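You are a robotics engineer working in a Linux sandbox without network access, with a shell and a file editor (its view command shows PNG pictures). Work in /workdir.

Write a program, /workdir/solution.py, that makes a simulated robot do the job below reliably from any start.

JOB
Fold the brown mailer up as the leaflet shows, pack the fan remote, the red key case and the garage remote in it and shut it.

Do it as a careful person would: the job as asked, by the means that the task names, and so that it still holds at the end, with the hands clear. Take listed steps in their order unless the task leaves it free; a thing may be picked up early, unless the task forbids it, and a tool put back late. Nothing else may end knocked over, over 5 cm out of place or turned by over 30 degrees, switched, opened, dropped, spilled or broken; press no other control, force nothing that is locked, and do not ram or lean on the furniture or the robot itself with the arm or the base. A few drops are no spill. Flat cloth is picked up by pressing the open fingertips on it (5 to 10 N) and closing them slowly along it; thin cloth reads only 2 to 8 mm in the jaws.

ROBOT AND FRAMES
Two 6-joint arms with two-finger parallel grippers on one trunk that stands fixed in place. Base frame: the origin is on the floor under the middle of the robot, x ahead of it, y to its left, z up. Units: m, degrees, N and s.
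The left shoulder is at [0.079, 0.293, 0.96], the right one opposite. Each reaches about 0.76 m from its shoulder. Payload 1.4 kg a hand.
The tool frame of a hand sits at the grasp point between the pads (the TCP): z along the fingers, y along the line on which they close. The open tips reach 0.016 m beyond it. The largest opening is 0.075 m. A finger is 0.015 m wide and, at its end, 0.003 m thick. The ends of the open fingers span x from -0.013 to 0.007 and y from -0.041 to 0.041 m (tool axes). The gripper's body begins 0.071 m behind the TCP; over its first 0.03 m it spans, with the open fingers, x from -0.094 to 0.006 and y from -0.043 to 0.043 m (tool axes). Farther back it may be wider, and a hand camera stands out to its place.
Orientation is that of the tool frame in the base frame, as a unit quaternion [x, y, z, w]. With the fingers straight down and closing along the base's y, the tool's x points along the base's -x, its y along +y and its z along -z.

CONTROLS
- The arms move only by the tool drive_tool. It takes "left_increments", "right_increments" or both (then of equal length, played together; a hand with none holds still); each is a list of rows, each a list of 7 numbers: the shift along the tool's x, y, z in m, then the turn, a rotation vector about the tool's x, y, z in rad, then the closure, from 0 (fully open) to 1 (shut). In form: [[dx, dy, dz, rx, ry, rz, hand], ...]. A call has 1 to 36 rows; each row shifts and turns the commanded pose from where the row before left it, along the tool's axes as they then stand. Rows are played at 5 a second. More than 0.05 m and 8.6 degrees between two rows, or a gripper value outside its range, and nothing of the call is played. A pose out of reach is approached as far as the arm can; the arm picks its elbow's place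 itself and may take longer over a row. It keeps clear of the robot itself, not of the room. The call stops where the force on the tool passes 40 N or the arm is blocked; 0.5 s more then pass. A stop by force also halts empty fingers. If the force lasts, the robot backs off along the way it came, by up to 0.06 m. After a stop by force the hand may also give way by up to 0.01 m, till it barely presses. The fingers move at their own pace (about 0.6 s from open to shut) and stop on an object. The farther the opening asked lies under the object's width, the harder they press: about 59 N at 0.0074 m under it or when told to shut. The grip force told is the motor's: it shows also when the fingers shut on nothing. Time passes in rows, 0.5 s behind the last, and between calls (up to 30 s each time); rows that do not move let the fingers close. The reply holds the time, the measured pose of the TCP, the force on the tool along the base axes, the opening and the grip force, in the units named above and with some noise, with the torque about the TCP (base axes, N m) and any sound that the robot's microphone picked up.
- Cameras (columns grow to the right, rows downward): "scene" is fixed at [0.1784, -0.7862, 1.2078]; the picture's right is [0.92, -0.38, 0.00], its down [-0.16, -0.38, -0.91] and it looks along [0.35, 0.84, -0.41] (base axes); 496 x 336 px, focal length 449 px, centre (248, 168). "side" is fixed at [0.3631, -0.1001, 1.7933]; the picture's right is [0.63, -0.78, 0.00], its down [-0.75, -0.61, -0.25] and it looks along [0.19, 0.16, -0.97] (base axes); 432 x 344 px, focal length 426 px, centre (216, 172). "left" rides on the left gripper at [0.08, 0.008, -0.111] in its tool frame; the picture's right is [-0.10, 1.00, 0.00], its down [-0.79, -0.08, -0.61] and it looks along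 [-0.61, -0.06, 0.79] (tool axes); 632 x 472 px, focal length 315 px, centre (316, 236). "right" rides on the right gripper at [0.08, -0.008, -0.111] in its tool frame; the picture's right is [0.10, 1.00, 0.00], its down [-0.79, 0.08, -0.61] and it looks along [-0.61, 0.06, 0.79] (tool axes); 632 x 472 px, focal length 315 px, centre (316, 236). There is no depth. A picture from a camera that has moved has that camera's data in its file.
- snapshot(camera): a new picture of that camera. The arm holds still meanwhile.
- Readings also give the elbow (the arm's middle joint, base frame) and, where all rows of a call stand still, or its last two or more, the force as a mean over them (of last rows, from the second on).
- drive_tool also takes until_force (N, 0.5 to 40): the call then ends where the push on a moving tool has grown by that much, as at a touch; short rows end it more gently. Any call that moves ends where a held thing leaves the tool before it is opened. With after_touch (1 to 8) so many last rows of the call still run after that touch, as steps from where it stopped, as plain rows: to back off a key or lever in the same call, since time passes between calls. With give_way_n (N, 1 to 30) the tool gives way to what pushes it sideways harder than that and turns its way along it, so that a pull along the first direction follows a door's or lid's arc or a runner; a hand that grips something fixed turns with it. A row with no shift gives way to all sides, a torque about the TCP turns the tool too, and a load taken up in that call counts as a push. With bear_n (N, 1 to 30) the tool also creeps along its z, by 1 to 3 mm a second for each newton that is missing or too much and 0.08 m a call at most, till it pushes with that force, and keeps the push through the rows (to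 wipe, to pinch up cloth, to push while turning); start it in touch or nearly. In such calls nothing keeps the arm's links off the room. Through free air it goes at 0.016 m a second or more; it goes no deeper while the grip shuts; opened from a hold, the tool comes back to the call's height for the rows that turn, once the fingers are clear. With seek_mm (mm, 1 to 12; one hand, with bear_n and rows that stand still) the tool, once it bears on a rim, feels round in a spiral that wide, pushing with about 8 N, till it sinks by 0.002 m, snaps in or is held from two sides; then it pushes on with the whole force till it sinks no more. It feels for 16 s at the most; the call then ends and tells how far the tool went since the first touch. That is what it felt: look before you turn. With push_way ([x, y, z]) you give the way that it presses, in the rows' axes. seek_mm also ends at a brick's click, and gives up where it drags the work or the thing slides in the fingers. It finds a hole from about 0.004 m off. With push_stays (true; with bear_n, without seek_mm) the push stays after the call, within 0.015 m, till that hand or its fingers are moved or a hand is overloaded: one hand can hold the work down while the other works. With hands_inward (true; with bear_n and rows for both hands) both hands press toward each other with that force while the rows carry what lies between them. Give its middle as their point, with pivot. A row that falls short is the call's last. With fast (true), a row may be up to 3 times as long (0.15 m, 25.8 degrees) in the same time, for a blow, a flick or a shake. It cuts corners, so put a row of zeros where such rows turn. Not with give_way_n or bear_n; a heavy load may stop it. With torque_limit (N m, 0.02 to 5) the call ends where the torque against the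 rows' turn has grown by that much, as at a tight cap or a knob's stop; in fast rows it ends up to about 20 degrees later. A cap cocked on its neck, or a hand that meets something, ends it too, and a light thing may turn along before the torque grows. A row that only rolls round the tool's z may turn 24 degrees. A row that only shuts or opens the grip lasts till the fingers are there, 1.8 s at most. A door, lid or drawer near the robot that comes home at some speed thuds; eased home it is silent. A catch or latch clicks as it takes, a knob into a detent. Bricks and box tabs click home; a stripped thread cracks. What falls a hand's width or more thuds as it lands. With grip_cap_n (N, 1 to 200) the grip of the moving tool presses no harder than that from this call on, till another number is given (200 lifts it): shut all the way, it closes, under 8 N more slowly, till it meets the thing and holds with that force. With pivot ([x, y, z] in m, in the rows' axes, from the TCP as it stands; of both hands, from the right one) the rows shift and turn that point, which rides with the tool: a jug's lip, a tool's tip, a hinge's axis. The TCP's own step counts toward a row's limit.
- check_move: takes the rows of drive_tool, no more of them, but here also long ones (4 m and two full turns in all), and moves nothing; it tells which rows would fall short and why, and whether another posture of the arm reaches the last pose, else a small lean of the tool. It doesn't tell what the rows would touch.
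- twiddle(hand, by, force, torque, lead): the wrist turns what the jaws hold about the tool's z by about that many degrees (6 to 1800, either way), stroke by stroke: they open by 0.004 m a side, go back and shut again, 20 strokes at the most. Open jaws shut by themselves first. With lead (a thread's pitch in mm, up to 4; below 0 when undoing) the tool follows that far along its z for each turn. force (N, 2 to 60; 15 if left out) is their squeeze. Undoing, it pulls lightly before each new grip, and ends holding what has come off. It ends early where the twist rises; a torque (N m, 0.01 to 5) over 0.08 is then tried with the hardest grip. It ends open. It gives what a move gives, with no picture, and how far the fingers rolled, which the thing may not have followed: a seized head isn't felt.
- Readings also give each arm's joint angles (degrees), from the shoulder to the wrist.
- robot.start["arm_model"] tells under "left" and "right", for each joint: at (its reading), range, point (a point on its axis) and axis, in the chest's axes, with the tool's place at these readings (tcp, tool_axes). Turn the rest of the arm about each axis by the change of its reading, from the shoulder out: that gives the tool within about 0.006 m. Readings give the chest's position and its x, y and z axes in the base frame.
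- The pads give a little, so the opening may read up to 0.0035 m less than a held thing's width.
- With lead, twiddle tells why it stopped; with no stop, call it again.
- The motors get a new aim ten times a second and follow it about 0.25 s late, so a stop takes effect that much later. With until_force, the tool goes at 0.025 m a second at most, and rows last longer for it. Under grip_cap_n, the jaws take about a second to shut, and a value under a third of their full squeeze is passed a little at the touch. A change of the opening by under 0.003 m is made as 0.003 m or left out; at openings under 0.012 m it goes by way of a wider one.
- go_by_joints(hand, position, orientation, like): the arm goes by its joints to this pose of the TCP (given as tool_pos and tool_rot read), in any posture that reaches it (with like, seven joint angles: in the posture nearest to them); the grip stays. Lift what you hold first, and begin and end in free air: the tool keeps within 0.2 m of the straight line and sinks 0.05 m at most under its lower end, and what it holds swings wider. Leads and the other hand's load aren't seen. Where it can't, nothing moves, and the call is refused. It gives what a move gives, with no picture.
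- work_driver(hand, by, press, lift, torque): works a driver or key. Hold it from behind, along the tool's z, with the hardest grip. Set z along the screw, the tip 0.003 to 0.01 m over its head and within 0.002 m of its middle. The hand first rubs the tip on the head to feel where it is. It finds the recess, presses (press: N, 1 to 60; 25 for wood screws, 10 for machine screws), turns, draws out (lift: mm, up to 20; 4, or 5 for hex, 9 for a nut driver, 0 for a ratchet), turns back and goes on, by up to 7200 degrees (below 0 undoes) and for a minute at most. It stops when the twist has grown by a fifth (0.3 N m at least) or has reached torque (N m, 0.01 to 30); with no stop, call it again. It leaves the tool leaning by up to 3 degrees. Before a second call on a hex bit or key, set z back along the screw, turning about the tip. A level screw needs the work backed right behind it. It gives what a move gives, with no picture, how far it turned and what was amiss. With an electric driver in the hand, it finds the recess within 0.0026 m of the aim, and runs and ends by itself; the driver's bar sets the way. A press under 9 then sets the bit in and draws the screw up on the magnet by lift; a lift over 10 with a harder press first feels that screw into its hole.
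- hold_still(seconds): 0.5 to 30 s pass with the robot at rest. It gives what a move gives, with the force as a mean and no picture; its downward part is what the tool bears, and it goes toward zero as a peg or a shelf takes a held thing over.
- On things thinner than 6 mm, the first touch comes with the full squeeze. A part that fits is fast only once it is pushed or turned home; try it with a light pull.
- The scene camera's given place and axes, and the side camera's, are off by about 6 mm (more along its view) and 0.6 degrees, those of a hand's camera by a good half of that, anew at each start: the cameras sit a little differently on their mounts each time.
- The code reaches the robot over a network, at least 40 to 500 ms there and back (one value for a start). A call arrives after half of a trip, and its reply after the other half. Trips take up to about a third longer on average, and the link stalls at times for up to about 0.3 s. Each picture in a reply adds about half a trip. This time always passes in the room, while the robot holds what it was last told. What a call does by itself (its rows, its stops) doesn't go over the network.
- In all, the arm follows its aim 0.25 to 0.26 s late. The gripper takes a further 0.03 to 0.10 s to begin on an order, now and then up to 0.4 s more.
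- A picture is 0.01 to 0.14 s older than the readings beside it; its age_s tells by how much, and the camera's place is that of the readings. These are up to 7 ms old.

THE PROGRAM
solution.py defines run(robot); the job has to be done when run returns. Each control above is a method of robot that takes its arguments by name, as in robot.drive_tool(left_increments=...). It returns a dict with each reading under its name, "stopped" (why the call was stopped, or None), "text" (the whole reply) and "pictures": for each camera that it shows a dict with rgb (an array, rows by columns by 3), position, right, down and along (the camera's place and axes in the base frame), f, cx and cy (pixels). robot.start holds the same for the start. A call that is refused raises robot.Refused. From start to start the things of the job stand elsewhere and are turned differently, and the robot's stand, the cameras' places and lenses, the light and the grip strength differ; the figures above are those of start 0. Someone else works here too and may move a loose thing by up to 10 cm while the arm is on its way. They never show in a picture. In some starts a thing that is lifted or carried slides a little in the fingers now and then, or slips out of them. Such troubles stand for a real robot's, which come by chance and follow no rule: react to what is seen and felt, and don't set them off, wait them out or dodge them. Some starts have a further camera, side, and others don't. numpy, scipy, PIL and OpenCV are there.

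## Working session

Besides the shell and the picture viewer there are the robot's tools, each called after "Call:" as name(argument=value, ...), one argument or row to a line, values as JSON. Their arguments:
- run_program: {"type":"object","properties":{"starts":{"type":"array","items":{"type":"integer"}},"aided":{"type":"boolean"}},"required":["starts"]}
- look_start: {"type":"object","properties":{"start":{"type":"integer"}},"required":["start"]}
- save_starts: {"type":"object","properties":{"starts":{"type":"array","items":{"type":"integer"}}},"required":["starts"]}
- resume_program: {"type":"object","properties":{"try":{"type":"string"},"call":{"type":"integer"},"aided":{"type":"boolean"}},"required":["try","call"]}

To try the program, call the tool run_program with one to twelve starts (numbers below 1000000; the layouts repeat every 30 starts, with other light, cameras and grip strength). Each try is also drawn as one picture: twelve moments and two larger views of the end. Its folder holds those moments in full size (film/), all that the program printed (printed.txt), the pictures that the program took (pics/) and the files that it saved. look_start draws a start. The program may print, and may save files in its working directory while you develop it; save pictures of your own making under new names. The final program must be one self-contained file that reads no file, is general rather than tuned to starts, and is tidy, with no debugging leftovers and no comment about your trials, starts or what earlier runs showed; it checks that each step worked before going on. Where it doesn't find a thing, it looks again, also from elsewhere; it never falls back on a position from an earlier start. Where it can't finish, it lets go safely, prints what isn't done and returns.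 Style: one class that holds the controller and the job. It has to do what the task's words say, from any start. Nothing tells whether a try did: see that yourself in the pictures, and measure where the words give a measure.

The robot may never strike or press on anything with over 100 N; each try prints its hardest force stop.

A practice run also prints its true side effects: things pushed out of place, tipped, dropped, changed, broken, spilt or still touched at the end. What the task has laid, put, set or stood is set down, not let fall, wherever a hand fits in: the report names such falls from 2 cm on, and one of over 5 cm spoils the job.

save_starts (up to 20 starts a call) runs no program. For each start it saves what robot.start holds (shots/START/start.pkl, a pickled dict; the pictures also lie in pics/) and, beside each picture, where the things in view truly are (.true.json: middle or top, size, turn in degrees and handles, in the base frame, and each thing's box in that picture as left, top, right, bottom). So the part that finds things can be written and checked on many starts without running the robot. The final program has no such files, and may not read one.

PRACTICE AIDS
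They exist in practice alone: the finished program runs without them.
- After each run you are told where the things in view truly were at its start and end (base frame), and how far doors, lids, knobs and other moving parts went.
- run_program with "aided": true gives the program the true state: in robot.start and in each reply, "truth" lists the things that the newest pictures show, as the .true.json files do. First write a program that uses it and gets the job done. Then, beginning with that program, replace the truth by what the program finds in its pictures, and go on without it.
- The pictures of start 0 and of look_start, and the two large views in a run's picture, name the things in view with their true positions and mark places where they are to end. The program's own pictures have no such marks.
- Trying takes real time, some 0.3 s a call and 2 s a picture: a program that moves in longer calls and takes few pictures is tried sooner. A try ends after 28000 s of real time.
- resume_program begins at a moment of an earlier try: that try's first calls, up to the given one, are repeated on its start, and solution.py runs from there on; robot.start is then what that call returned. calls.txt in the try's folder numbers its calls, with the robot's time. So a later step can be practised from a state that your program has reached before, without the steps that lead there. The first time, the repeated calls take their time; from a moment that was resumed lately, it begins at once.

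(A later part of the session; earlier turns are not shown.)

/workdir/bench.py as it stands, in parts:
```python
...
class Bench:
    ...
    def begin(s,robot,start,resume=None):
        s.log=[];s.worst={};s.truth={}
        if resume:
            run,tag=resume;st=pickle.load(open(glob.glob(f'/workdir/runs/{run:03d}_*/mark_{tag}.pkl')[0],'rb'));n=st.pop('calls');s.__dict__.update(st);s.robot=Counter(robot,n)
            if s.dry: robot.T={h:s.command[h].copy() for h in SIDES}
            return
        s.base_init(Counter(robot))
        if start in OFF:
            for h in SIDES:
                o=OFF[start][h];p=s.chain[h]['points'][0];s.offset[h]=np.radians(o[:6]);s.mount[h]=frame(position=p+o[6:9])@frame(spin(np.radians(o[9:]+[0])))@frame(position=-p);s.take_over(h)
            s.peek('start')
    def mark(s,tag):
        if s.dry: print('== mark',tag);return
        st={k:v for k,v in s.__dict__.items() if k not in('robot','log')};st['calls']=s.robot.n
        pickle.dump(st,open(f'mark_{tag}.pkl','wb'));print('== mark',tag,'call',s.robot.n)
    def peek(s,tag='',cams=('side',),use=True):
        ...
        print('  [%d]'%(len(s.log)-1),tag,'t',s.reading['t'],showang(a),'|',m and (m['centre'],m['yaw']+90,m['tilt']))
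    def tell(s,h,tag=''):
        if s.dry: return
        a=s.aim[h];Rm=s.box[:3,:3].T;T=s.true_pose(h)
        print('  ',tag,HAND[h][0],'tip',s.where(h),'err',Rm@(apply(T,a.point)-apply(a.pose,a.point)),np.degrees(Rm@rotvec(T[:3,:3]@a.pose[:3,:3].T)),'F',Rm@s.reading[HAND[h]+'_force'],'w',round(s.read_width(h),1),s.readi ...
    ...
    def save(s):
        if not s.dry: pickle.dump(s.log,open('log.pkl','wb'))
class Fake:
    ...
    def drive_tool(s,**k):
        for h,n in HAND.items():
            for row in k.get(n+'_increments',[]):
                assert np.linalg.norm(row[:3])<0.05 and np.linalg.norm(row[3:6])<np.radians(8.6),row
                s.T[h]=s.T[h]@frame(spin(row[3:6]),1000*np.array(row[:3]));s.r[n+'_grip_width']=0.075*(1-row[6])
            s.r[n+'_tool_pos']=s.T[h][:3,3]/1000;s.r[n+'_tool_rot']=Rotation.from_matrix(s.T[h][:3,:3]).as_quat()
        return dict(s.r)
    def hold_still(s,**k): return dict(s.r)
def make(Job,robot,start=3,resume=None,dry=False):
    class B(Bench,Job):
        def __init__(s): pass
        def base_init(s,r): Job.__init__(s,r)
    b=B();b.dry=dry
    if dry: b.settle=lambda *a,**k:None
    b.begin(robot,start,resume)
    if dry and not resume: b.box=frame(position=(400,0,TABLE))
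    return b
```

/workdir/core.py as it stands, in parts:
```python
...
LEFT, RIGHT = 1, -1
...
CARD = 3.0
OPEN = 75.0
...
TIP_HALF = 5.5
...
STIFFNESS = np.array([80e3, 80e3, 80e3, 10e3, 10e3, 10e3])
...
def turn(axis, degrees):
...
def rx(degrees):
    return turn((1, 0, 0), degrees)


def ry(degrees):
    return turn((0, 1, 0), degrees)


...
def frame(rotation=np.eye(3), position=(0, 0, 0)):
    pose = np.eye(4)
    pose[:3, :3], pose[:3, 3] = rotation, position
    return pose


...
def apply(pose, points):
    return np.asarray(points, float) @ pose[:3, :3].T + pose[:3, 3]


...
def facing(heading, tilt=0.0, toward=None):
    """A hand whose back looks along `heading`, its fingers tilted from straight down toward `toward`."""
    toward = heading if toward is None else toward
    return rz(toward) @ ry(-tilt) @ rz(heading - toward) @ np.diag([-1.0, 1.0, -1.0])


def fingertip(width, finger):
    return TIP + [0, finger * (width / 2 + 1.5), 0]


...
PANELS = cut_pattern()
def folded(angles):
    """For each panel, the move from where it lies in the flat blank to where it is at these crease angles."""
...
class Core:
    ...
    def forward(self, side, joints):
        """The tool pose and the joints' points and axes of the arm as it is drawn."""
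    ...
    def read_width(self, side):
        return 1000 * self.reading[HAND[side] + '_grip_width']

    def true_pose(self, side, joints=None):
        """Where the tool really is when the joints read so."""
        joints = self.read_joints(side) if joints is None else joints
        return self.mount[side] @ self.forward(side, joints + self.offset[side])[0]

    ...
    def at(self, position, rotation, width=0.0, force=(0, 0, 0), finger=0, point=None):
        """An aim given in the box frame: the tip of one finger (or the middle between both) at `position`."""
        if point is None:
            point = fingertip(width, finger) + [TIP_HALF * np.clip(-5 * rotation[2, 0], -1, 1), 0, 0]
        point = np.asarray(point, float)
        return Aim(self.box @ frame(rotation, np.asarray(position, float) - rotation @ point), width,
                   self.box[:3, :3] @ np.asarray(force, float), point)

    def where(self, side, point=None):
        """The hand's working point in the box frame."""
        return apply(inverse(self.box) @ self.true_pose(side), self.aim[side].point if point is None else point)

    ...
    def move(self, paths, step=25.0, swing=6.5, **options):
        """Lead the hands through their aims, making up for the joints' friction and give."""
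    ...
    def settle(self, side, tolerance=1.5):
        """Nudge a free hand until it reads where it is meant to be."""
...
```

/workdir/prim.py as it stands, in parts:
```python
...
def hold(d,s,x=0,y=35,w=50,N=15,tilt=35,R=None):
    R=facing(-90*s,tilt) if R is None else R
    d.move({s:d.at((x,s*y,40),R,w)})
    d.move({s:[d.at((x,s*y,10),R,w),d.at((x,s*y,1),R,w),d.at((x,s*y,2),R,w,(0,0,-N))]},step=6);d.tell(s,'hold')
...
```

Call:
resume_program(
  try="025_start3",
  call=59,
  aided=true,
)

```text
start 3: the program ran to its end; ended at 128 s after 14 calls; force stops 0; side effects: parcel is still touched; parcel front is still touched; picture: runs/026_start3/film.png
truly, at the start (base frame, m): brown mailer middle [0.422, -0.046, 0.741], turned -88.0 degrees; fan remote middle [0.529, 0.18, 0.748], turned -78.0 degrees; brown mailer inside top [0.426, -0.046, 0.743], turned -88.0 degrees; red key case middle [0.342, -0.4, 0.748], turned 69.0 degrees; garage remote middle [0.316, 0.246, 0.748], turned 164.0 degrees; brown mailer right front ear middle [0.337, -0.165, 0.741], turned to -0.0 degrees (shut 90.0, open 0.0); brown mailer front wall middle [0.332, -0.049, 0.741], turned to 0.0 degrees (shut 90.0, open 0.0); brown mailer left front ear middle [0.328, 0.067, 0.741], turned to -0.0 degrees (shut 90.0, open 0.0); brown mailer right outer wall middle [0.427, -0.171, 0.741], turned to -0.0 degrees (shut 90.0, open 0.0); brown mailer right wall top middle [0.428, -0.206, 0.741], turned to 0.0 degrees (shut 90.0, open 0.0); brown mailer left wall top middle [0.416, 0.114, 0.741], turned to 0.0 degrees (shut 90.0, open 0.0); brown mailer left outer wall middle [0.417, 0.079, 0.741], turned to -0.0 degrees (shut 90.0, open 0.0); brown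 mailer left inner wall middle [0.415, 0.148, 0.741], turned to 0.0 degrees (shut 90.0, open 0.0); brown mailer right inner wall middle [0.429, -0.24, 0.741], turned to 0.0 degrees (shut 90.0, open 0.0); brown mailer right back ear middle [0.515, -0.159, 0.741], turned to 0.0 degrees (shut 90.0, open 0.0); brown mailer back wall middle [0.513, -0.042, 0.741], turned to -0.0 degrees (shut 90.0, open 0.0)
truly, at the end (base frame, m): brown mailer middle [0.421, -0.046, 0.741], turned -88.0 degrees; fan remote middle [0.529, 0.18, 0.748], turned -78.0 degrees; brown mailer inside top [0.425, -0.046, 0.743], turned -88.0 degrees; red key case middle [0.342, -0.4, 0.748], turned 69.0 degrees; garage remote middle [0.316, 0.246, 0.748], turned 164.0 degrees; brown mailer right front ear middle [0.352, -0.166, 0.768], turned to 0.2 degrees (shut 90.0, open 0.0); brown mailer front wall middle [0.347, -0.049, 0.768], turned to 59.8 degrees (shut 90.0, open 0.0); brown mailer left outer wall middle [0.416, 0.079, 0.742], turned to 0.0 degrees (shut 90.0, open 0.0); brown mailer back wall middle [0.512, -0.043, 0.742], turned to 0.0 degrees (shut 90.0, open 0.0); brown mailer right outer wall middle [0.427, -0.171, 0.742], turned to 0.0 degrees (shut 90.0, open 0.0); brown mailer left front ear middle [0.342, 0.067, 0.768], turned to 0.0 degrees (shut 90.0, open 0.0); brown mailer left back ear middle [0.506, 0.073, 0.742], turned to 0.0 degrees (shut 90.0, open 0.0); brown mailer left wall top middle [0.415, 0.113, 0.742], turned to 0.0 degrees (shut 90.0, open 0.0); brown mailer right wall top middle [0.428, -0.206, 0.742], turned to -0.0 degrees (shut 90.0, open 0.0); brown mailer left inner wall middle [0.413, 0.148, 0.742], turned to -0.0 degrees (shut 90.0, open 0.0);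 brown mailer right inner wall middle [0.429, -0.24, 0.742], turned to -0.0 degrees (shut 90.0, open 0.0)
truly, parts that move: brown mailer right front ear turns from 90 (shut) to 0 (open) degrees: -0 at the start, -0 to 0.2 on the way, 0.2 at the end; brown mailer front wall turns from 90 (shut) to 0 (open) degrees: 0 at the start, 0 to 64.6 on the way, 59.8 at the end; brown mailer left front ear turns from 90 (shut) to 0 (open) degrees: -0 at the start, -0 to -0 on the way, 0 at the end; brown mailer right outer wall turns from 90 (shut) to 0 (open) degrees: -0 at the start, -0 to 0.2 on the way, 0 at the end; brown mailer right wall top turns from 90 (shut) to 0 (open) degrees: 0 at the start, 0 to 0 on the way, -0 at the end; brown mailer left wall top turns from 90 (shut) to 0 (open) degrees: 0 at the start, 0 to 0 on the way, 0 at the end; brown mailer left outer wall turns from 90 (shut) to 0 (open) degrees: -0 at the start, -0 to -0 on the way, 0 at the end; brown mailer left inner wall turns from 90 (shut) to 0 (open) degrees: 0 at the start, 0 to 0 on the way, -0 at the end
   hold l tip [ 1.5 38.   1.9] err [-3.5  3.  -0.1] [ 0.8  0.3 -0.1] F [-0.   2.6 16.3] w 50.3 0.0
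    r tip [-115.4  -61.9   26.9] err [1.3 0.1 0.1] [ 0.1 -0.2 -0.1] F [-3.1 -0.6  1.2] w 74.7 0.1
   at 65 r tip [-100.9  -64.5   50.1] err [-14.6  -2.5  -6.1] [-0.1  3.5  0.5] F [-5.1 -1.1  0.5] w 74.7 0.7
  [1] at65 t 119.8 FW49 | ([0.421, -0.046, 0.741], 2.0, 0)
  [2] rel65 t 123.4 FW32 | ([0.421, -0.046, 0.741], 2.0, 0)
   at 90 r tip [-89.4 -62.2  48.8] err [-28.5  -0.2  -4.5] [0.5 5.9 0.6] F [-7.2  0.4  0.5] w 75.1 1.5
  [4] at90 t 127.0 FW60 | ([0.421, -0.046, 0.741], 2.0, 0)
```

```bash
cd /workdir && python3 - <<'EOF'
s=open('bench.py').read()
s=s.replace("n=st.pop('calls');","n=st.pop('calls');st.pop('dry',0);st.pop('settle',0);")
open('bench.py','w').write(s)
s=open('core.py').read()
s+='''
    def lag(self, side, way):
        """How far the working point stays behind its aim along `way` (box frame), and the force that this takes up."""
        aim, way = self.aim[side], self.box[:3, :3] @ way
        tool, points, axes = self.forward(side, self.joints[side] + self.offset[side])
        levers = np.cross(axes, apply(tool, aim.point) - points) @ way
        behind = (apply(aim.pose, aim.point) - apply(self.true_pose(side), aim.point)) @ way
        return behind, behind / np.sum(levers ** 2 / STIFFNESS)
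'''
open('core.py','w').write(s)
EOF
cat > solution.py <<'EOF'
import sys; sys.path.insert(0,'/workdir')
from prim import *
def run(robot,dry=False):
    d=make(Core,robot,3,resume=(25,'front1'),dry=dry)
    try: job(d)
    finally: d.save()
def job(d):
    def nrm(a): t=np.radians(a);return np.array([np.sin(t),0,np.cos(t)])
    def arc(a,F=0,out=0):
        t=np.radians(a);tilt=float(np.interp(a,[0,70,110,140,170],[20,20,0,0,0]));R=ry(-tilt)@facing(90,30)
        deep=np.interp(a,[60,100],[13,0]);r=np.interp(a,[60,100],[63,48])+out;b=np.interp(a,[60,100],[1.5,2])
        p=fingertip(75,1)+[TIP_HALF*np.clip(-5*R[2,0],-1,1),-1.5,-deep]
        return d.at((-59-r*np.cos(t)-b*np.sin(t),-62,1.5+r*np.sin(t)-b*np.cos(t)),R,75,F*nrm(a),point=p)
    k=arc(25,0,15)
    d.move({-1:[k._replace(pose=frame(position=(0,0,50))@k.pose),k]});d.settle(-1)
    hold(d,1,x=15,N=22)
    d.move({-1:arc(25)},step=4);d.tell(-1)
    cur=25
    for a in (65,90,115,140,160,175):
        F=0
        stops=list(np.linspace(cur,a,2+int((a-cur)/20)))+[a]
        for a0,a1 in zip(stops,stops[1:]):
            F1=F+(a1-a0)*0.07
            d.move({-1:[arc(x,f) for x,f in zip(np.linspace(a0,a1,4),np.linspace(F,F1,4))]},step=12)
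            lag,dF=d.lag(-1,nrm(a1));F=np.clip(F1+dF,0,14);print(f'    {a1:.0f}: F{F1:.1f} lag {lag:.1f} -> {F1+dF:.1f}',end=';')
        d.tell(-1,f'at {a}')
        d.peek(f'at{a}',('side','scene'))
        if not d.dry and d.angles['front']<a-30: return
        cur=max(25,a*0.63-20)
        back=[arc(x,f) for x,f in zip(np.linspace(a,cur,10),np.linspace(F,-F/2,10).clip(0))]
        d.move({-1:back},step=12)
        d.peek(f'rel{a}',('side',))
        if a==90:
            d.move({-1:back[::-1]},step=12);d.peek('again');d.reading=d.robot.hold_still(seconds=20);d.peek('dwelt')
            d.move({-1:back},step=12);d.peek('rel');d.reading=d.robot.hold_still(seconds=20);d.peek('later')
    d.reading=d.robot.hold_still(seconds=20);d.peek('later',('side','scene'))
if __name__=='__main__': run(Fake(),True)
EOF
python3 solution.py 2>&1| grep -v "^  --" | cut -c1-200 | grep -E "UNREACH|LIMIT|HANDS|PLATFORM|Error|error" | head
```

```text
(no output)
```

Call:
resume_program(
  try="025_start3",
  call=59,
  aided=true,
)

```text
start 3: the program ran to its end; ended at 212 s after 48 calls; force stops 0; side effects: parcel is still touched; parcel front is still touched; picture: runs/027_start3/film.png
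truly, at the start (base frame, m): brown mailer middle [0.422, -0.046, 0.741], turned -88.0 degrees; fan remote middle [0.529, 0.18, 0.748], turned -78.0 degrees; brown mailer inside top [0.426, -0.046, 0.743], turned -88.0 degrees; red key case middle [0.342, -0.4, 0.748], turned 69.0 degrees; garage remote middle [0.316, 0.246, 0.748], turned 164.0 degrees; brown mailer right front ear middle [0.337, -0.165, 0.741], turned to -0.0 degrees (shut 90.0, open 0.0); brown mailer front wall middle [0.332, -0.049, 0.741], turned to 0.0 degrees (shut 90.0, open 0.0); brown mailer left front ear middle [0.328, 0.067, 0.741], turned to -0.0 degrees (shut 90.0, open 0.0); brown mailer right outer wall middle [0.427, -0.171, 0.741], turned to -0.0 degrees (shut 90.0, open 0.0); brown mailer right wall top middle [0.428, -0.206, 0.741], turned to 0.0 degrees (shut 90.0, open 0.0); brown mailer left wall top middle [0.416, 0.114, 0.741], turned to 0.0 degrees (shut 90.0, open 0.0); brown mailer left outer wall middle [0.417, 0.079, 0.741], turned to -0.0 degrees (shut 90.0, open 0.0); brown mailer left inner wall middle [0.415, 0.148, 0.741], turned to 0.0 degrees (shut 90.0, open 0.0); brown mailer right inner wall middle [0.429, -0.24, 0.741], turned to 0.0 degrees (shut 90.0, open 0.0); brown mailer right back ear middle [0.515, -0.159, 0.741], turned to 0.0 degrees (shut 90.0, open 0.0); brown mailer back wall middle [0.513, -0.042, 0.741], turned to -0.0 degrees (shut 90.0, open 0.0)
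truly, at the end (base frame, m): brown mailer middle [0.421, -0.046, 0.741], turned -88.0 degrees; fan remote middle [0.529, 0.18, 0.748], turned -78.0 degrees; brown mailer inside top [0.425, -0.046, 0.743], turned -88.0 degrees; red key case middle [0.342, -0.4, 0.748], turned 69.0 degrees; garage remote middle [0.316, 0.246, 0.748], turned 164.0 degrees; brown mailer right front ear middle [0.377, -0.164, 0.77], turned to 0.2 degrees (shut 90.0, open 0.0); brown mailer front wall middle [0.373, -0.048, 0.771], turned to 109.8 degrees (shut 90.0, open 0.0); brown mailer right outer wall middle [0.426, -0.171, 0.742], turned to 0.0 degrees (shut 90.0, open 0.0); brown mailer left outer wall middle [0.416, 0.079, 0.742], turned to 0.0 degrees (shut 90.0, open 0.0); brown mailer back wall middle [0.512, -0.043, 0.741], turned to 0.0 degrees (shut 90.0, open 0.0); brown mailer left front ear middle [0.368, 0.068, 0.77], turned to 0.0 degrees (shut 90.0, open 0.0); brown mailer left back ear middle [0.506, 0.073, 0.742], turned to 0.0 degrees (shut 90.0, open 0.0); brown mailer right wall top middle [0.427, -0.206, 0.742], turned to -0.0 degrees (shut 90.0, open 0.0); brown mailer left wall top middle [0.415, 0.113, 0.742], turned to -0.0 degrees (shut 90.0, open 0.0); brown mailer right back ear middle [0.515, -0.159, 0.742], turned to 0.0 degrees (shut 90.0, open 0.0); brown mailer right inner wall middle [0.428, -0.24, 0.742], turned to -0.0 degrees (shut 90.0, open 0.0)
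truly, parts that move: brown mailer right front ear turns from 90 (shut) to 0 (open) degrees: -0 at the start, -0 to 0.2 on the way, 0.2 at the end; brown mailer front wall turns from 90 (shut) to 0 (open) degrees: 0 at the start, 0 to 109.8 on the way, 109.8 at the end; brown mailer left front ear turns from 90 (shut) to 0 (open) degrees: -0 at the start, -0 to -0 on the way, 0 at the end; brown mailer right outer wall turns from 90 (shut) to 0 (open) degrees: -0 at the start, -0 to -0 on the way, 0 at the end; brown mailer right wall top turns from 90 (shut) to 0 (open) degrees: 0 at the start, 0 to 0 on the way, -0 at the end; brown mailer left wall top turns from 90 (shut) to 0 (open) degrees: 0 at the start, 0 to 0 on the way, -0 at the end; brown mailer left outer wall turns from 90 (shut) to 0 (open) degrees: -0 at the start, -0 to -0 on the way, 0 at the end; brown mailer left inner wall turns from 90 (shut) to 0 (open) degrees: 0 at the start, 0 to 0 on the way, -0 at the end
   hold l tip [ 9.  39.9 -0.8] err [-6.   4.9 -2.8] [ 1.3  0.7 -0.1] F [ 0.1  1.8 23. ] w 50.3 0.0
    r tip [-116.9  -63.5   25.9] err [-0.2 -1.5 -0.9] [-0.1  0.3 -0.3] F [-4.4 -1.   1.9] w 74.7 0.1
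    38: F0.9 lag 0.6 -> 1.0;    52: F1.9 lag 0.2 -> 2.0;    65: F2.9 lag 0.6 -> 3.0;    65: F3.0 lag 0.7 -> 3.0;   at 65 r tip [-86.9 -62.7  56. ] err [-0.6 -0.7 -0.3] [ 0.1  0.1 -0.2] F [-5.7 -1.4  0.1] w 75.1 0.9
  [1] at65 t 124.3 FW63 | ([0.421, -0.046, 0.741], 2.0, 0)
  [2] rel65 t 127.9 FW34 | ([0.421, -0.046, 0.741], 2.0, 0)
    41: F1.1 lag -0.3 -> 1.1;    58: F2.2 lag -2.3 -> 2.0;    74: F3.1 lag -0.5 -> 3.1;    90: F4.2 lag -3.8 -> 3.8;    90: F3.8 lag -3.8 -> 3.3;   at 90 r tip [-57.1 -59.7  55.1] err [3.8 2.3 1.8] [ 0.7 -0.6  0.2] F [-5.6 -1.   0.3] w 75.1 1.3
  [4] at90 t 136.3 FW92 | ([0.421, -0.046, 0.741], 2.0, 0)
  [5] rel90 t 139.9 FW50 | ([0.421, -0.046, 0.741], 2.0, 0)
  [6] again t 143.2 FW92 | ([0.421, -0.046, 0.741], 2.0, 0)
  [7] dwelt t 164.3 FW92 | ([0.421, -0.046, 0.741], 2.0, 0)
  [8] rel t 167.5 FW53 | ([0.421, -0.046, 0.741], 2.0, 0)
  [9] later t 188.7 FW53 | ([0.421, -0.046, 0.741], 2.0, 0)
    56: F1.4 lag -6.3 -> 0.7;    76: F2.0 lag -0.7 -> 2.0;    95: F3.3 lag -4.6 -> 2.8;    115: F4.2 lag 2.3 -> 4.5;    115: F4.5 lag 2.2 -> 4.8;   at 115 r tip [-41.2 -57.6  49.6] err [-0.7  4.4  3.7] [ 1.2  0.3 -0.1] F [-8.4 -0.4  2.8] w 75.1 1.7
  [11] at115 t 197.2 FW110 | ([0.421, -0.046, 0.741], 2.0, 0)
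  [12] rel115 t 200.8 FW62 | ([0.421, -0.046, 0.741], 2.0, 0)
    70: F1.2 lag -2.4 -> 1.0;    87: F2.2 lag -3.1 -> 1.8;    105: F3.1 lag -3.3 -> 2.7;    122: F3.9 lag 8.4 -> 5.3;    140: F6.5 lag 18.3 -> 11.0;    140: F11.0 lag 16.5 -> 15.1;   at 140 r tip [-42.1 -60.1  39.9] err [-18.6   1.9   6. ] [ 0.8  4.7 -0.4] F [-9.1 -0.3 12.6] w 75.1 1.5
  [14] at140 t 210.9 FW110 | ([0.421, -0.046, 0.741], 2.0, 0)
```

```bash
cd /workdir
cat > solution.py <<'EOF'
import sys; sys.path.insert(0,'/workdir')
from prim import *
def run(robot,dry=False):
    d=make(Core,robot,3,resume=(25,'front1'),dry=dry)
    try: job(d)
    finally: d.save()
def job(d):
    def nrm(a): t=np.radians(a);return np.array([np.sin(t),0,np.cos(t)])
    def arc(a,F=0,out=0):
        t=np.radians(a);tilt=float(np.interp(a,[0,70,110,140,170],[20,20,0,0,0]));R=ry(-tilt)@facing(90,30)
        deep=np.interp(a,[60,100],[13,0]);r=np.interp(a,[60,100],[63,48])+out;b=np.interp(a,[60,100],[1.5,2])
        p=fingertip(75,1)+[TIP_HALF*np.clip(-5*R[2,0],-1,1),-1.5,-deep]
        return d.at((-59-r*np.cos(t)-b*np.sin(t),-62,1.5+r*np.sin(t)-b*np.cos(t)),R,75,F*nrm(a),point=p)
    k=arc(25,0,15)
    d.move({-1:[k._replace(pose=frame(position=(0,0,50))@k.pose),k]});d.settle(-1)
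    hold(d,1,x=15,N=18)
    d.move({-1:arc(25)},step=4);d.tell(-1)
    d.move({-1:[arc(x,f) for x,f in zip(np.linspace(25,114,16),np.linspace(0,5.5,16))]},step=12)
    back=[arc(x,f) for x,f in zip(np.linspace(114,50,10),np.linspace(5.5,-1,10).clip(0))]
    for dwell in (0,0,0,0,30,120,0):
        for _ in range(dwell//30): d.reading=d.robot.hold_still(seconds=30)
        d.peek(f'dwell {dwell}')
        d.move({-1:back},step=12);d.peek('rel')
        d.move({-1:back[::-1]},step=12)
    d.move({-1:back},step=12);d.peek('rel');d.mark('front2')
    d.reading=d.robot.hold_still(seconds=30);d.peek('later',('side','scene'))
if __name__=='__main__': run(Fake(),True)
EOF
python3 solution.py 2>&1| grep -v "^  --" | cut -c1-200 | grep -E "UNREACH|LIMIT|HANDS|PLATFORM|Error|error" | head
```

```text
(no output)
```

Call:
resume_program(
  try="025_start3",
  call=59,
  aided=true,
)

```text
start 3: the program ran to its end; ended at 355 s after 45 calls; force stops 0; side effects: parcel is still touched; picture: runs/028_start3/film.png
truly, at the start (base frame, m): brown mailer middle [0.422, -0.046, 0.741], turned -88.0 degrees; fan remote middle [0.529, 0.18, 0.748], turned -78.0 degrees; brown mailer inside top [0.426, -0.046, 0.743], turned -88.0 degrees; red key case middle [0.342, -0.4, 0.748], turned 69.0 degrees; garage remote middle [0.316, 0.246, 0.748], turned 164.0 degrees; brown mailer right front ear middle [0.337, -0.165, 0.741], turned to -0.0 degrees (shut 90.0, open 0.0); brown mailer front wall middle [0.332, -0.049, 0.741], turned to 0.0 degrees (shut 90.0, open 0.0); brown mailer left front ear middle [0.328, 0.067, 0.741], turned to -0.0 degrees (shut 90.0, open 0.0); brown mailer right outer wall middle [0.427, -0.171, 0.741], turned to -0.0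 degrees (shut 90.0, open 0.0); brown mailer right wall top middle [0.428, -0.206, 0.741], turned to 0.0 degrees (shut 90.0, open 0.0); brown mailer left wall top middle [0.416, 0.114, 0.741], turned to 0.0 degrees (shut 90.0, open 0.0); brown mailer left outer wall middle [0.417, 0.079, 0.741], turned to -0.0 degrees (shut 90.0, open 0.0); brown mailer left inner wall middle [0.415, 0.148, 0.741], turned to 0.0 degrees (shut 90.0, open 0.0); brown mailer right inner wall middle [0.429, -0.24, 0.741], turned to 0.0 degrees (shut 90.0, open 0.0); brown mailer right back ear middle [0.515, -0.159, 0.741], turned to 0.0 degrees (shut 90.0, open 0.0); brown mailer back wall middle [0.513, -0.042, 0.741], turned to -0.0 degrees (shut 90.0, open 0.0)
truly, at the end (base frame, m): brown mailer middle [0.424, -0.046, 0.741], turned -85.0 degrees; fan remote middle [0.529, 0.18, 0.748], turned -78.0 degrees; brown mailer inside top [0.428, -0.045, 0.743], turned -85.0 degrees; red key case middle [0.342, -0.4, 0.748], turned 69.0 degrees; garage remote middle [0.316, 0.246, 0.748], turned 164.0 degrees; brown mailer right front ear middle [0.363, -0.168, 0.769], turned to 0.2 degrees (shut 90.0, open 0.0); brown mailer front wall middle [0.353, -0.052, 0.77], turned to 65.8 degrees (shut 90.0, open 0.0); brown mailer left outer wall middle [0.414, 0.079, 0.742], turned to 0.0 degrees (shut 90.0, open 0.0); brown mailer back wall middle [0.515, -0.038, 0.741], turned to 0.0 degrees (shut 90.0, open 0.0); brown mailer left back ear middle [0.503, 0.078, 0.742], turned to 0.0 degrees (shut 90.0, open 0.0); brown mailer left front ear middle [0.343, 0.064, 0.769], turned to 0.0 degrees (shut 90.0, open 0.0); brown mailer right outer wall middle [0.435, -0.17, 0.742], turned to 0.0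 degrees (shut 90.0, open 0.0); brown mailer left wall top middle [0.411, 0.114, 0.742], turned to -0.0 degrees (shut 90.0, open 0.0); brown mailer right wall top middle [0.438, -0.205, 0.742], turned to -0.0 degrees (shut 90.0, open 0.0); brown mailer left inner wall middle [0.408, 0.148, 0.742], turned to -0.0 degrees (shut 90.0, open 0.0); brown mailer right inner wall middle [0.441, -0.239, 0.742], turned to -0.0 degrees (shut 90.0, open 0.0)
truly, parts that move: brown mailer right front ear turns from 90 (shut) to 0 (open) degrees: -0 at the start, -0 to 0.2 on the way, 0.2 at the end; brown mailer front wall turns from 90 (shut) to 0 (open) degrees: 0 at the start, 0 to 112.2 on the way, 65.8 at the end; brown mailer left front ear turns from 90 (shut) to 0 (open) degrees: -0 at the start, -0 to -0 on the way, 0 at the end; brown mailer right outer wall turns from 90 (shut) to 0 (open) degrees: -0 at the start, -0 to -0 on the way, 0 at the end; brown mailer right wall top turns from 90 (shut) to 0 (open) degrees: 0 at the start, 0 to 0 on the way, -0 at the end; brown mailer left wall top turns from 90 (shut) to 0 (open) degrees: 0 at the start, 0 to 0 on the way, -0 at the end; brown mailer left outer wall turns from 90 (shut) to 0 (open) degrees: -0 at the start, -0 to 0.1 on the way, 0 at the end; brown mailer left inner wall turns from 90 (shut) to 0 (open) degrees: 0 at the start, 0 to 0 on the way, -0 at the end
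   hold l tip [11.9 39.3  1.3] err [-3.1  4.3 -0.7] [ 1.   0.1 -0.1] F [ 3.   1.1 18.8] w 50.3 0.0
    r tip [-117.3  -63.6   25.5] err [-0.6 -1.6 -1.3] [-0.2  0.1 -0.1] F [-3.4 -0.3  3.6] w 74.7 0.0
  [0] dwell 0 t 121.6 FW112 | ([0.424, -0.046, 0.741], 4.0, 0)
  [1] rel t 124.8 FW59 | ([0.424, -0.046, 0.741], 4.0, 0)
  [2] dwell 0 t 128.0 FW112 | ([0.424, -0.046, 0.741], 4.0, 0)
  [3] rel t 131.2 FW62 | ([0.424, -0.046, 0.741], 4.0, 0)
  [4] dwell 0 t 134.4 FW112 | ([0.424, -0.046, 0.741], 4.0, 0)
  [5] rel t 137.6 FW64 | ([0.424, -0.046, 0.741], 4.0, 0)
  [6] dwell 0 t 140.8 FW112 | ([0.424, -0.046, 0.741], 4.0, 0)
  [7] rel t 143.9 FW65 | ([0.424, -0.046, 0.741], 4.0, 0)
  [8] dwell 30 t 177.9 FW112 | ([0.424, -0.046, 0.741], 5.0, 0)
  [9] rel t 181.1 FW66 | ([0.424, -0.046, 0.741], 5.0, 0)
  [10] dwell 120 t 307.4 FW112 | ([0.424, -0.046, 0.741], 5.0, 0)
  [11] rel t 310.6 FW66 | ([0.424, -0.046, 0.741], 5.0, 0)
  [12] dwell 0 t 313.8 FW112 | ([0.424, -0.046, 0.741], 5.0, 0)
  [13] rel t 317.0 FW66 | ([0.424, -0.046, 0.741], 5.0, 0)
  [14] rel t 323.0 FW66 | ([0.424, -0.046, 0.741], 5.0, 0)
== mark front2 call 101
  [16] later t 354.1 FW66 | ([0.424, -0.046, 0.741], 5.0, 0)
```

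```bash
cd /workdir
cat > job.py <<'EOF'
from core import *

UP = np.array([0.0, 0.0, 1.0])


def raised(aim, by):
    return aim._replace(pose=frame(position=by * UP) @ aim.pose, force=np.zeros(3))


def backed(aim, by):
    return aim._replace(pose=aim.pose @ frame(position=(0, 0, -by)), force=np.zeros(3))


class Job(Core):
    def wait(self, seconds):
        self.reading = self.robot.hold_still(seconds=seconds)

    def park(self, side):
        self.move({side: self.at((-70, side * 230, 170), facing(-30 * side, 20), OPEN)})

    def hold_floor(self, side, x=0.0, y=35.0, press=20.0):
        hand = facing(-90 * side, 35)
        self.move({side: self.at((x, side * y, 110), hand, 50)})
        self.move({side: self.at((x, side * y, 15), hand, 50)})
        self.move({side: [self.at((x, side * y, 1), hand, 50), self.at((x, side * y, 2), hand, 50, -press * UP)]}, step=6)

    def withdraw(self, side, by=90.0):
        self.move({side: [raised(self.aim[side], 0), raised(self.aim[side], by)]})

    def pinch_up(self, side, hand, crease, outward, length, angle, end):
        """Take a panel between its crease and its edge and tip it up about the crease."""
        crease, outward = np.array([*crease, 0.0]), np.array([*outward, 0.0])
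        axis, finger, press = np.cross(outward, UP), -np.sign(hand[:, 1] @ outward), 15.0
        tilt = max(-2.5, angle - 18)
        span = length * np.cos(np.radians(angle - tilt))
        wide = min(OPEN, span + 14)

        def inner(inside, height, tilt, width, force=0.0):
            return self.at(crease - inside * outward + height * UP, turn(axis, tilt) @ hand, width, -force * UP, finger)

        def landed(width, height, force=0.0):
            aim = inner(9 - (wide - width) / 2 if tilt < 0 else 5, height + 2, tilt, width, force)
            return aim._replace(point=aim.point - [0, finger * 14 * (tilt < 0), 0])

        self.move({side: backed(landed(wide, 7), 60)}, grip_cap_n=200)
        self.move({side: landed(wide, 7)}, step=12)
        self.settle(side)
        self.move({side: [landed(wide, -1), landed(wide, 0.5, press)]}, step=4)
        self.move({side: [landed(width, 0.5, press) for width in (*np.linspace(wide, span, 4)[1:], span, span)]})
        self.move({side: [landed(span, 0.5, press)._replace(width=span - 18)] * 4}, grip_cap_n=11)
        width = self.read_width(side)
        inside = (crease - self.where(side, inner(0, 0, tilt, width).point)) @ outward
        self.note(f'w {width:.1f} inside {inside:.1f}')
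        self.move({side: [inner(inside, 2, t, width, press)._replace(width=span - 18) for t in (tilt, end)]}, swing=3)
        self.wait(3)
        self.note(f'w {self.read_width(side):.1f}', look=True)
        opened = min(OPEN, width + 14)
        self.move({side: [inner(inside, 2, end, width, press * 0.7)._replace(width=opened)] * 3}, grip_cap_n=200)
        self.move({side: inner(inside, 2, end, width)._replace(width=opened)})
        self.move({side: backed(self.aim[side], 60)})
EOF
python3 - <<'EOF'
s=open('/workdir/bench.py').read()
s=s.replace("    def tell(s,h,tag=''):","""    def note(s,text,look=False):
        print('   ',text,end='' if look else '\\n')
        if look: s.peek('',('side','scene'))
    def look(s,tag=''): s.peek(tag)
    def tell(s,h,tag=''):""")
s=s.replace("    def hold_still(s,**k): return dict(s.r)","    def hold_still(s,**k): return dict(s.r)")
s=s.replace("for row in k.get(n+'_increments',[]):","for row in k.get(n+'_increments',[]):")
s=s.replace("    if dry: b.settle=lambda *a,**k:None","    if dry: b.settle=lambda *a,**k:None")
open('/workdir/bench.py','w').write(s)
EOF
cat > solution.py <<'EOF'
import sys; sys.path.insert(0,'/workdir')
from bench import *
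from job import *
def run(robot,dry=False):
    d=make(Job,robot,3,dry=dry)
    try: job(d)
    finally: d.save()
def job(d):
    d.park(1)
    for i in range(5):
        a=d.angles['back'];end=min(60,max(28,a+22))
        d.pinch_up(-1,facing(-90),(59,-110),(1,0),60,a,end)
        if d.dry: d.angles['back']=0.6*(end+min(a+2,18))
        d.look('rel')
        if d.angles['back']>=44: break
    d.mark('back')
if __name__=='__main__': run(Fake(),True)
EOF
python3 solution.py 2>&1| cut -c1-200 | head -50
```

```text
    w 41.9 inside 16.6
    w 41.9  --  
  WARN 11 LIMIT 3 ('right', 5)
  -- rel BW18
  WARN 13 touch r RW -0 fing+1
  WARN 14 touch r RW -1 fing+1
  WARN 15 touch r RW 1 fing+1; touch r RBE -0 fing+1
  WARN 16 touch r RBE 0 fing+1
    w 39.1 inside 18.1
  WARN 17 touch r RBE 1 fing+1
    w 39.1  --  BW18
  WARN 19 touch r RO 0 fing-1
  WARN 20 touch r RO 0 fing-1
  WARN 21 LIMIT 2 ('right', 5)
  -- rel BW35
  WARN 22 LIMIT 3 ('right', 5)
  WARN 23 touch r RW 0 fing+1
  WARN 24 touch r RW -0 fing+1
  WARN 25 touch r RW 1 fing+1; touch r RBE 1 fing+1
  WARN 26 touch r RBE -1 fing+1
    w 39.1 inside 49.8
  WARN 27 LIMIT 3 ('right', 5); touch r RO 1 fing-1
    w 39.1  --  BW35
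  WARN 29 touch r RO -1 fing-1
  WARN 30 touch r RO -1 fing-1
  WARN 31 LIMIT 2 ('right', 5); UNREACH -10 ('right', array([ 48.,  26., 163., -61., 129., 116.]))
  -- rel BW45
== mark back
```

```bash
cd /workdir && sed -i 's/tilt = max(-2.5, angle - 18)/tilt = max(-2.5, angle - 10)/' job.py && python3 - <<'EOF'
s=open('/workdir/solution.py').read()
s=s.replace("facing(-90),(59,-110)","facing(90),(59,-113)").replace("end=min(60,max(28,a+22))","end=min(62,max(28,a+32))").replace("min(a+2,18)","min(a+2,10)").replace(">=44",">=38")
open('/workdir/solution.py','w').write(s)
s=open('/workdir/bench.py').read()
s=s.replace("s.r[n+'_grip_width']=0.075*(1-row[6])","s.r[n+'_grip_width']=0.075*(1-row[6]) if k.get('grip_cap_n',200)>100 else s.r[n+'_grip_width']")
open('/workdir/bench.py','w').write(s)
EOF
python3 solution.py 2>&1| cut -c1-200 | head -50
```

```text
    w 59.9 inside 20.0
    w 41.9  --  
  WARN 9 touch r RO 2 fing+1
  WARN 10 touch r RO 2 fing+1
  -- rel BW20
  WARN 14 touch r RW -1 fing-1
  WARN 15 touch r RW -1 fing-1; touch r RBE 1 fing-1
  WARN 16 touch r RBE 2 fing-1
    w 59.1 inside 37.3
    w 41.1  --  BW20
  WARN 19 touch r RO -1 fing+1; touch r floor -1 fing+1
  WARN 20 touch r floor -1 fing+1; touch r RO -1 fing+1
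  -- rel BW37
  WARN 24 touch r RW -1 fing-1
  WARN 25 touch r RW 0 fing-1; touch r RBE 3 fing-1
    w 59.1 inside 60.4
  WARN 27 PLATFORM 11 ('right', 'w1')
    w 41.1  --  BW37
  WARN 29 PLATFORM 11 ('right', 'w1'); touch r floor -1 fing+1; touch r RO -1 fing+1; touch r FW 3 fing+1; touch r RFE 3 fing+1
  WARN 30 PLATFORM 11 ('right', 'w1'); touch r floor -1 fing+1; touch r FW 3 fing+1; touch r RFE 3 fing+1; touch r RO -1 fing+1
  WARN 31 PLATFORM 11 ('right', 'roll')
  -- rel BW43
== mark back
```

```bash
cd /workdir && sed -i 's/tilt = max(-2.5, angle - 10)/tilt = max(-2.5, angle - 6)/; s/wide = min(OPEN, span + 14)/wide = OPEN if tilt < 0 else span + 11/' job.py && python3 - <<'EOF'
s=open('/workdir/solution.py').read()
s=s.replace("(59,-113)","(59,-115)").replace("end=min(62,max(28,a+32))","end=min(52,max(28,a+36))").replace("min(a+2,10)","min(a+2,6)").replace(">=38",">=31")
open('/workdir/solution.py','w').write(s)
s=open('/workdir/bench.py').read()
s=s.replace("    if dry: b.settle=lambda *a,**k:None\n    b.begin(robot,start,resume)","    b.begin(robot,start,resume)\n    if dry: b.settle=lambda *a,**k:None;b.true_pose=lambda h,j=None:b.aim[h].pose")
open('/workdir/bench.py','w').write(s)
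EOF
python3 solution.py 2>&1| cut -c1-200 | head -50
```

```text
    w 59.9 inside 1.5
    w 41.9  --  
  WARN 9 touch r RO 1 fing+1
  WARN 10 touch r RO 1 fing+1
  -- rel BW23
    w 59.7 inside 5.0
    w 41.7  --  BW23
  WARN 19 touch r RO -1 fing+1; touch r floor -1 fing+1
  WARN 20 touch r floor -1 fing+1; touch r RO -1 fing+1
  -- rel BW35
== mark back
```

Call:
run_program(
  starts=[3],
  aided=true,
)

```text
start 3: the program ran to its end; ended at 135 s after 72 calls; force stops 0; side effects: none; picture: runs/029_start3/film.png
truly, at the start (base frame, m): brown mailer middle [0.422, -0.046, 0.741], turned -88.0 degrees; fan remote middle [0.529, 0.18, 0.748], turned -78.0 degrees; brown mailer inside top [0.426, -0.046, 0.743], turned -88.0 degrees; red key case middle [0.342, -0.4, 0.748], turned 69.0 degrees; garage remote middle [0.316, 0.246, 0.748], turned 164.0 degrees; brown mailer right front ear middle [0.337, -0.165, 0.741], turned to -0.0 degrees (shut 90.0, open 0.0); brown mailer front wall middle [0.332, -0.049, 0.741], turned to 0.0 degrees (shut 90.0, open 0.0); brown mailer left front ear middle [0.328, 0.067, 0.741], turned to -0.0 degrees (shut 90.0, open 0.0); brown mailer right outer wall middle [0.427, -0.171, 0.741], turned to -0.0 degrees (shut 90.0, open 0.0); brown mailer right wall top middle [0.428, -0.206, 0.741], turned to 0.0 degrees (shut 90.0, open 0.0); brown mailer left wall top middle [0.416, 0.114, 0.741], turned to 0.0 degrees (shut 90.0, open 0.0); brown mailer left outer wall middle [0.417, 0.079, 0.741], turned to -0.0 degrees (shut 90.0, open 0.0); brown mailer left inner wall middle [0.415, 0.148, 0.741], turned to 0.0 degrees (shut 90.0, open 0.0); brown mailer right inner wall middle [0.429,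 -0.24, 0.741], turned to 0.0 degrees (shut 90.0, open 0.0); brown mailer right back ear middle [0.515, -0.159, 0.741], turned to 0.0 degrees (shut 90.0, open 0.0); brown mailer back wall middle [0.513, -0.042, 0.741], turned to -0.0 degrees (shut 90.0, open 0.0)
truly, at the end (base frame, m): brown mailer middle [0.412, -0.04, 0.742], turned -92.0 degrees; fan remote middle [0.529, 0.18, 0.748], turned -78.0 degrees; brown mailer inside top [0.416, -0.04, 0.743], turned -92.0 degrees; red key case middle [0.342, -0.4, 0.748], turned 69.0 degrees; garage remote middle [0.316, 0.246, 0.748], turned 164.0 degrees; brown mailer right outer wall middle [0.408, -0.165, 0.742], turned to 0.0 degrees (shut 90.0, open 0.0); brown mailer right wall top middle [0.407, -0.2, 0.742], turned to 0.5 degrees (shut 90.0, open 0.0); brown mailer right back ear middle [0.494, -0.159, 0.755], turned to 3.5 degrees (shut 90.0, open 0.0); brown mailer right inner wall middle [0.406, -0.234, 0.742], turned to -0.0 degrees (shut 90.0, open 0.0); brown mailer right front ear middle [0.319, -0.153, 0.742], turned to 0.4 degrees (shut 90.0, open 0.0); brown mailer back wall middle [0.5, -0.043, 0.754], turned to 23.2 degrees (shut 90.0, open 0.0); brown mailer right lid wing middle [0.579, -0.15, 0.789], turned to -0.0 degrees (shut 90.0, open 0.0); brown mailer front wall middle [0.321, -0.037, 0.742], turned to 0.0 degrees (shut 90.0, open 0.0); brown mailer lid middle [0.581, -0.045, 0.789], turned to -0.5 degrees (shut 90.0, open 0.0); brown mailer left inner wall middle [0.417, 0.154, 0.742], turned to -0.0 degrees (shut 90.0, open 0.0); brown mailer left wall top middle [0.416, 0.12, 0.742], turned to -0.0 degrees (shut 90.0, open 0.0)
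truly, parts that move: brown mailer right front ear turns from 90 (shut) to 0 (open) degrees: -0 at the start, -0 to 0.5 on the way, 0.4 at the end; brown mailer front wall turns from 90 (shut) to 0 (open) degrees: 0 at the start, 0 to 0.1 on the way, 0 at the end; brown mailer left front ear turns from 90 (shut) to 0 (open) degrees: -0 at the start, -0 to -0 on the way, 0 at the end; brown mailer right outer wall turns from 90 (shut) to 0 (open) degrees: -0 at the start, -0.1 to 0.2 on the way, 0 at the end; brown mailer right wall top turns from 90 (shut) to 0 (open) degrees: 0 at the start, 0 to 0.5 on the way, 0.5 at the end; brown mailer left wall top turns from 90 (shut) to 0 (open) degrees: 0 at the start, 0 to 0 on the way, -0 at the end; brown mailer left outer wall turns from 90 (shut) to 0 (open) degrees: -0 at the start, -0 to -0 on the way, -0 at the end; brown mailer left inner wall turns from 90 (shut) to 0 (open) degrees: 0 at the start, 0 to 0 on the way, -0 at the end
  [0] start t 0.0  | ([0.422, -0.046, 0.741], 2.0, 0)
    w 61.4 inside 2.3
    w 41.4  [2]  t 26.2 BW4 LID-1 RBE1 | ([0.42, -0.046, 0.742], 3.0, 0)
  [3] rel t 31.8 BW4 LID-1 RBE2 | ([0.42, -0.046, 0.742], 3.0, 0)
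    w 60.7 inside 2.0
    w 55.1  [5]  t 55.4 BW43 LID-1 RBE6 | ([0.419, -0.045, 0.742], 3.0, 0)
  [6] rel t 60.8 BW16 RBE3 | ([0.419, -0.045, 0.742], 2.0, 0)
    w 55.1 inside 0.3
    w 54.8  [8]  t 82.0 BW58 RBE1 | ([0.418, -0.044, 0.742], 2.0, 0)
  [9] rel t 87.4 BW23 RBE4 | ([0.417, -0.043, 0.742], 1.0, 0)
    w 55.1 inside 1.6
    w 55.1  [11]  t 105.8 BW57 | ([0.416, -0.042, 0.742], 1.0, 0)
  [12] rel t 111.2 BW24 RBE4 | ([0.413, -0.041, 0.742], -1.0, 0)
    w 55.5 inside 1.0
    w 55.1  [14]  t 128.7 BW57 | ([0.413, -0.041, 0.742], -1.0, 0)
  [15] rel t 134.0 BW23 RBE4 | ([0.412, -0.04, 0.742], -2.0, 0)
== mark back call 72
```

```bash
cd /workdir && python3 - <<'EOF'
s=open('/workdir/job.py').read()
s=s.replace("def pinch_up(self, side, hand, crease, outward, length, angle, end):","def pinch_up(self, side, hand, crease, outward, length, angle, end, ahead=18):").replace("angle - 6)","angle - ahead)")
s+='''
    def hooked(self, panel, angles, edge, hand, width, finger, force, slope=0.0, depth=13.0):
        """A finger under a panel's edge or, once the panel has passed it, its tip on the panel's outer face."""
        pose = folded({**self.angles, **angles})[panel]
        normal, way = pose[:3, 2], hand @ rx(slope) @ UP
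        outward = pose[:3, :3] @ np.cross(UP, PANELS[panel][2])
        passed = max(0.0, way @ normal)
        way = way - passed * (normal + outward)
        tip = apply(pose, (*edge, CARD / 2)) - CARD * normal + depth * way / np.linalg.norm(way)
        return self.at(tip, hand, width, force * normal, finger)

    def raise_front(self):
        def aim(angle, force=0.0):
            hand = ry(-np.interp(angle, [70, 110], [20, 0])) @ facing(90, 30)
            return self.hooked('front', {'front': angle}, (-122, -66), hand, OPEN, 1, force)

        start = aim(self.angles['front'])
        start = start._replace(pose=frame(position=self.box[:3, :3] @ (-15, 0, 0)) @ start.pose)
        self.move({RIGHT: [raised(start, 60), start]})
        self.hold_floor(LEFT, x=10)
        angles = np.linspace(self.angles['front'], 114, 16)
        self.move({RIGHT: [aim(angle, angle / 20) for angle in angles]}, step=12)
        self.wait(6)
        self.note('front', look=True)
        self.move({RIGHT: [aim(angle, max(0, angle - 70) / 8) for angle in np.linspace(114, 50, 8)]}, step=12)
        self.withdraw(RIGHT)

    def fold_front_ear(self, side):
        def aim(angle, force=0.0):
            pose = folded({**self.angles, ('front ear', side): angle})['front ear', side]
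            return self.at(apply(pose, (-59 - 32, side * 124, -6)), ry(-15) @ facing(-90 * side, 35), 0, force * pose[:3, 2])

        self.move({side: [raised(aim(-35), 90), aim(-35)]})
        self.move({side: [aim(angle, max(0, angle) / 40) for angle in np.linspace(-35, 120, 14)]}, step=12)
        self.wait(5)
        self.note('ear', look=True)
        self.move({side: [aim(angle) for angle in (100, 75, 50)]}, step=12)
        self.withdraw(side)

    def raise_side(self, side):
        outer, top, inner = (('outer', side), ('top', side), ('inner', side))
        hand = rx(-45 * side) @ facing(0, 20)

        def lifted(angle):
            angles = {outer: angle, top: self.angles[top] + 0.5 * angle, inner: self.angles[inner] + 0.35 * angle}
            return self.hooked(inner, angles, (0, side * 223.3), hand, 0, -side, angle / 40, slope=20 * side)

        def pushed(angle, force):
            pose = folded({outer: angle})[outer]
            return self.at(apply(pose, (0, side * 141, -2)), hand, 0, force * pose[:3, 2], -side)

        start = lifted(0)
        start = start._replace(pose=frame(position=self.box[:3, :3] @ (0, side * 15, 0)) @ start.pose)
        self.move({side: [raised(start, 80), start]})
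        self.settle(side)
        self.move({side: [lifted(angle) for angle in np.linspace(0, 45, 10)]}, step=12)
        self.note('lifted', look=True)
        self.move({side: [pushed(angle, angle / 20) for angle in np.linspace(62, 108, 8)]}, step=10)
        self.wait(5)
        self.note('pushed', look=True)
        self.move({side: [pushed(85, 1), pushed(60, 0), backed(pushed(60, 0), 40)]})

    def rolled(self, side, total, force=(0, 0)):
        """The jaws astride a side wall whose inner wall has been turned by `total` from flat."""
        bend = (total - 90) / 2
        pose = folded({('outer', side): 90, ('top', side): bend, ('inner', side): bend})['inner', side]
        tip = apply(pose, (0, side * 205, -1.5))
        lean = np.interp(total, [120, 150, 180, 210, 240, 270], [55, 50, 30, 15, 5, 0])
        width = (94.7 - side * tip[1]) / np.cos(np.radians(lean)) - 1.5 if total >= 150 else 62
        return self.at(tip, rx(-lean * side) @ facing(0, 25), width, (0, -side * force[0], -force[1]), -side)
'''
open('/workdir/job.py','w').write(s)
EOF
cat > solution.py <<'EOF'
import sys; sys.path.insert(0,'/workdir')
from bench import *
from job import *
def run(robot,dry=False):
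    d=make(Job,robot,3,resume=(29,'back'),dry=dry)
    try: job(d)
    finally: d.save()
def job(d):
    d.withdraw(-1,60)
    for i in range(5):
        a=d.angles['front'];lean,end=(0,27) if a<5 else (25,40)
        d.pinch_up(-1,facing(90,lean),(-59,-50),(-1,0),63,a,end)
        if d.dry: d.angles['front']=0.7*(end+min(a+2,18)-16)
        d.look('rel')
        if d.angles['front']>=18: break
    else: return
    d.raise_front()
    if d.dry: d.angles['front']=66
    d.look('front');d.mark('front')
    if d.angles['front']<55: return
    d.fold_front_ear(-1)
    if d.dry: d.angles['front ear',-1]=66
    d.look('ear');d.mark('ear')
    if d.angles['front ear',-1]<45: return
    for i in range(5):
        a=d.angles['inner',-1]+d.angles['top',-1];end=28 if a<5 else 40
        d.pinch_up(-1,facing(0),(0,-163.2),(0,-1),60,a,end)
        if d.dry: d.angles['inner',-1]=0.7*(end+min(a+2,18)-16)
        d.look('rel')
        if d.angles['inner',-1]+d.angles['top',-1]>=18: break
    else: return
    d.mark('side1')
    d.raise_side(-1)
    if d.dry: d.angles.update({('outer',-1):62,('top',-1):10})
    d.look('side');d.mark('side2')
if __name__=='__main__': run(Fake(),True)
EOF
python3 solution.py 2>&1| cut -c1-200 | head -70
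```

```text
    w 62.9 inside 3.0
    w 44.9  --  BW23 RBE4
  -- rel FW9 BW23 RBE4
  WARN 87 touch r FW -1 fing+1
  WARN 88 touch r FW -1 fing+1
    w 61.7 inside 2.4
  WARN 89 touch r FW -1 fing+1
    w 43.7  --  FW9 BW23 RBE4
  WARN 91 touch r floor -1 fing-1
  WARN 92 touch r floor -1 fing-1
  -- rel FW25 BW23 RBE4
  WARN 98 touch r FW -0 fing+1
    front  --  FW25 BW23 RBE4
  -- front FW66 BW23 RBE4
== mark front
  WARN 103 touch r RFE -1 fing-1
    ear  --  FW66 BW23 RBE4
  -- ear FW66 BW23 RFE66 RBE4
== mark ear
    w 59.9 inside 1.5
    w 41.9  --  FW66 BW23 RFE66 RBE4
  -- rel FW66 BW23 RFE66 RBE4 RI10
  WARN 120 touch r RI 0 fing-1
  WARN 121 touch r RI -1 fing-1
    w 58.4 inside 0.7
  WARN 122 touch r RI -1 fing-1; HANDS 10 ('plate', 'w2')
    w 40.4  --  FW66 BW23 RFE66 RBE4 RI10
  WARN 124 HANDS 10 ('plate', 'w2'); touch r RO 0 fing+1
  WARN 125 HANDS 10 ('plate', 'w2'); touch r RO 0 fing+1
  WARN 126 HANDS -15 ('w2', 'w2')
  -- rel FW66 BW23 RFE66 RBE4 RI26
== mark side1
  WARN 127 HANDS 8 ('w2', 'w2')
  WARN 128 touch r RI -1 fing-1
    lifted  --  FW66 BW23 RFE66 RBE4 RI26
    pushed  --  FW66 BW23 RFE66 RBE4 RI26
  -- side FW66 BW23 RFE66 RBE4 RO62 RT10 RI26
== mark side2
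```

```bash
cd /workdir && python3 - <<'EOF'
s=open('/workdir/solution.py').read()
s=s.replace("""    if d.angles['front ear',-1]<45: return
""","""    if d.angles['front ear',-1]<45: return
    d.withdraw(1,20);d.hold_floor(1,0,65)
""")
open('/workdir/solution.py','w').write(s)
EOF
python3 solution.py 2>&1| cut -c1-200 | grep -E "HANDS|UNREACH|LIMIT|PLATF|TABLE"
```

```text
(no output)
```

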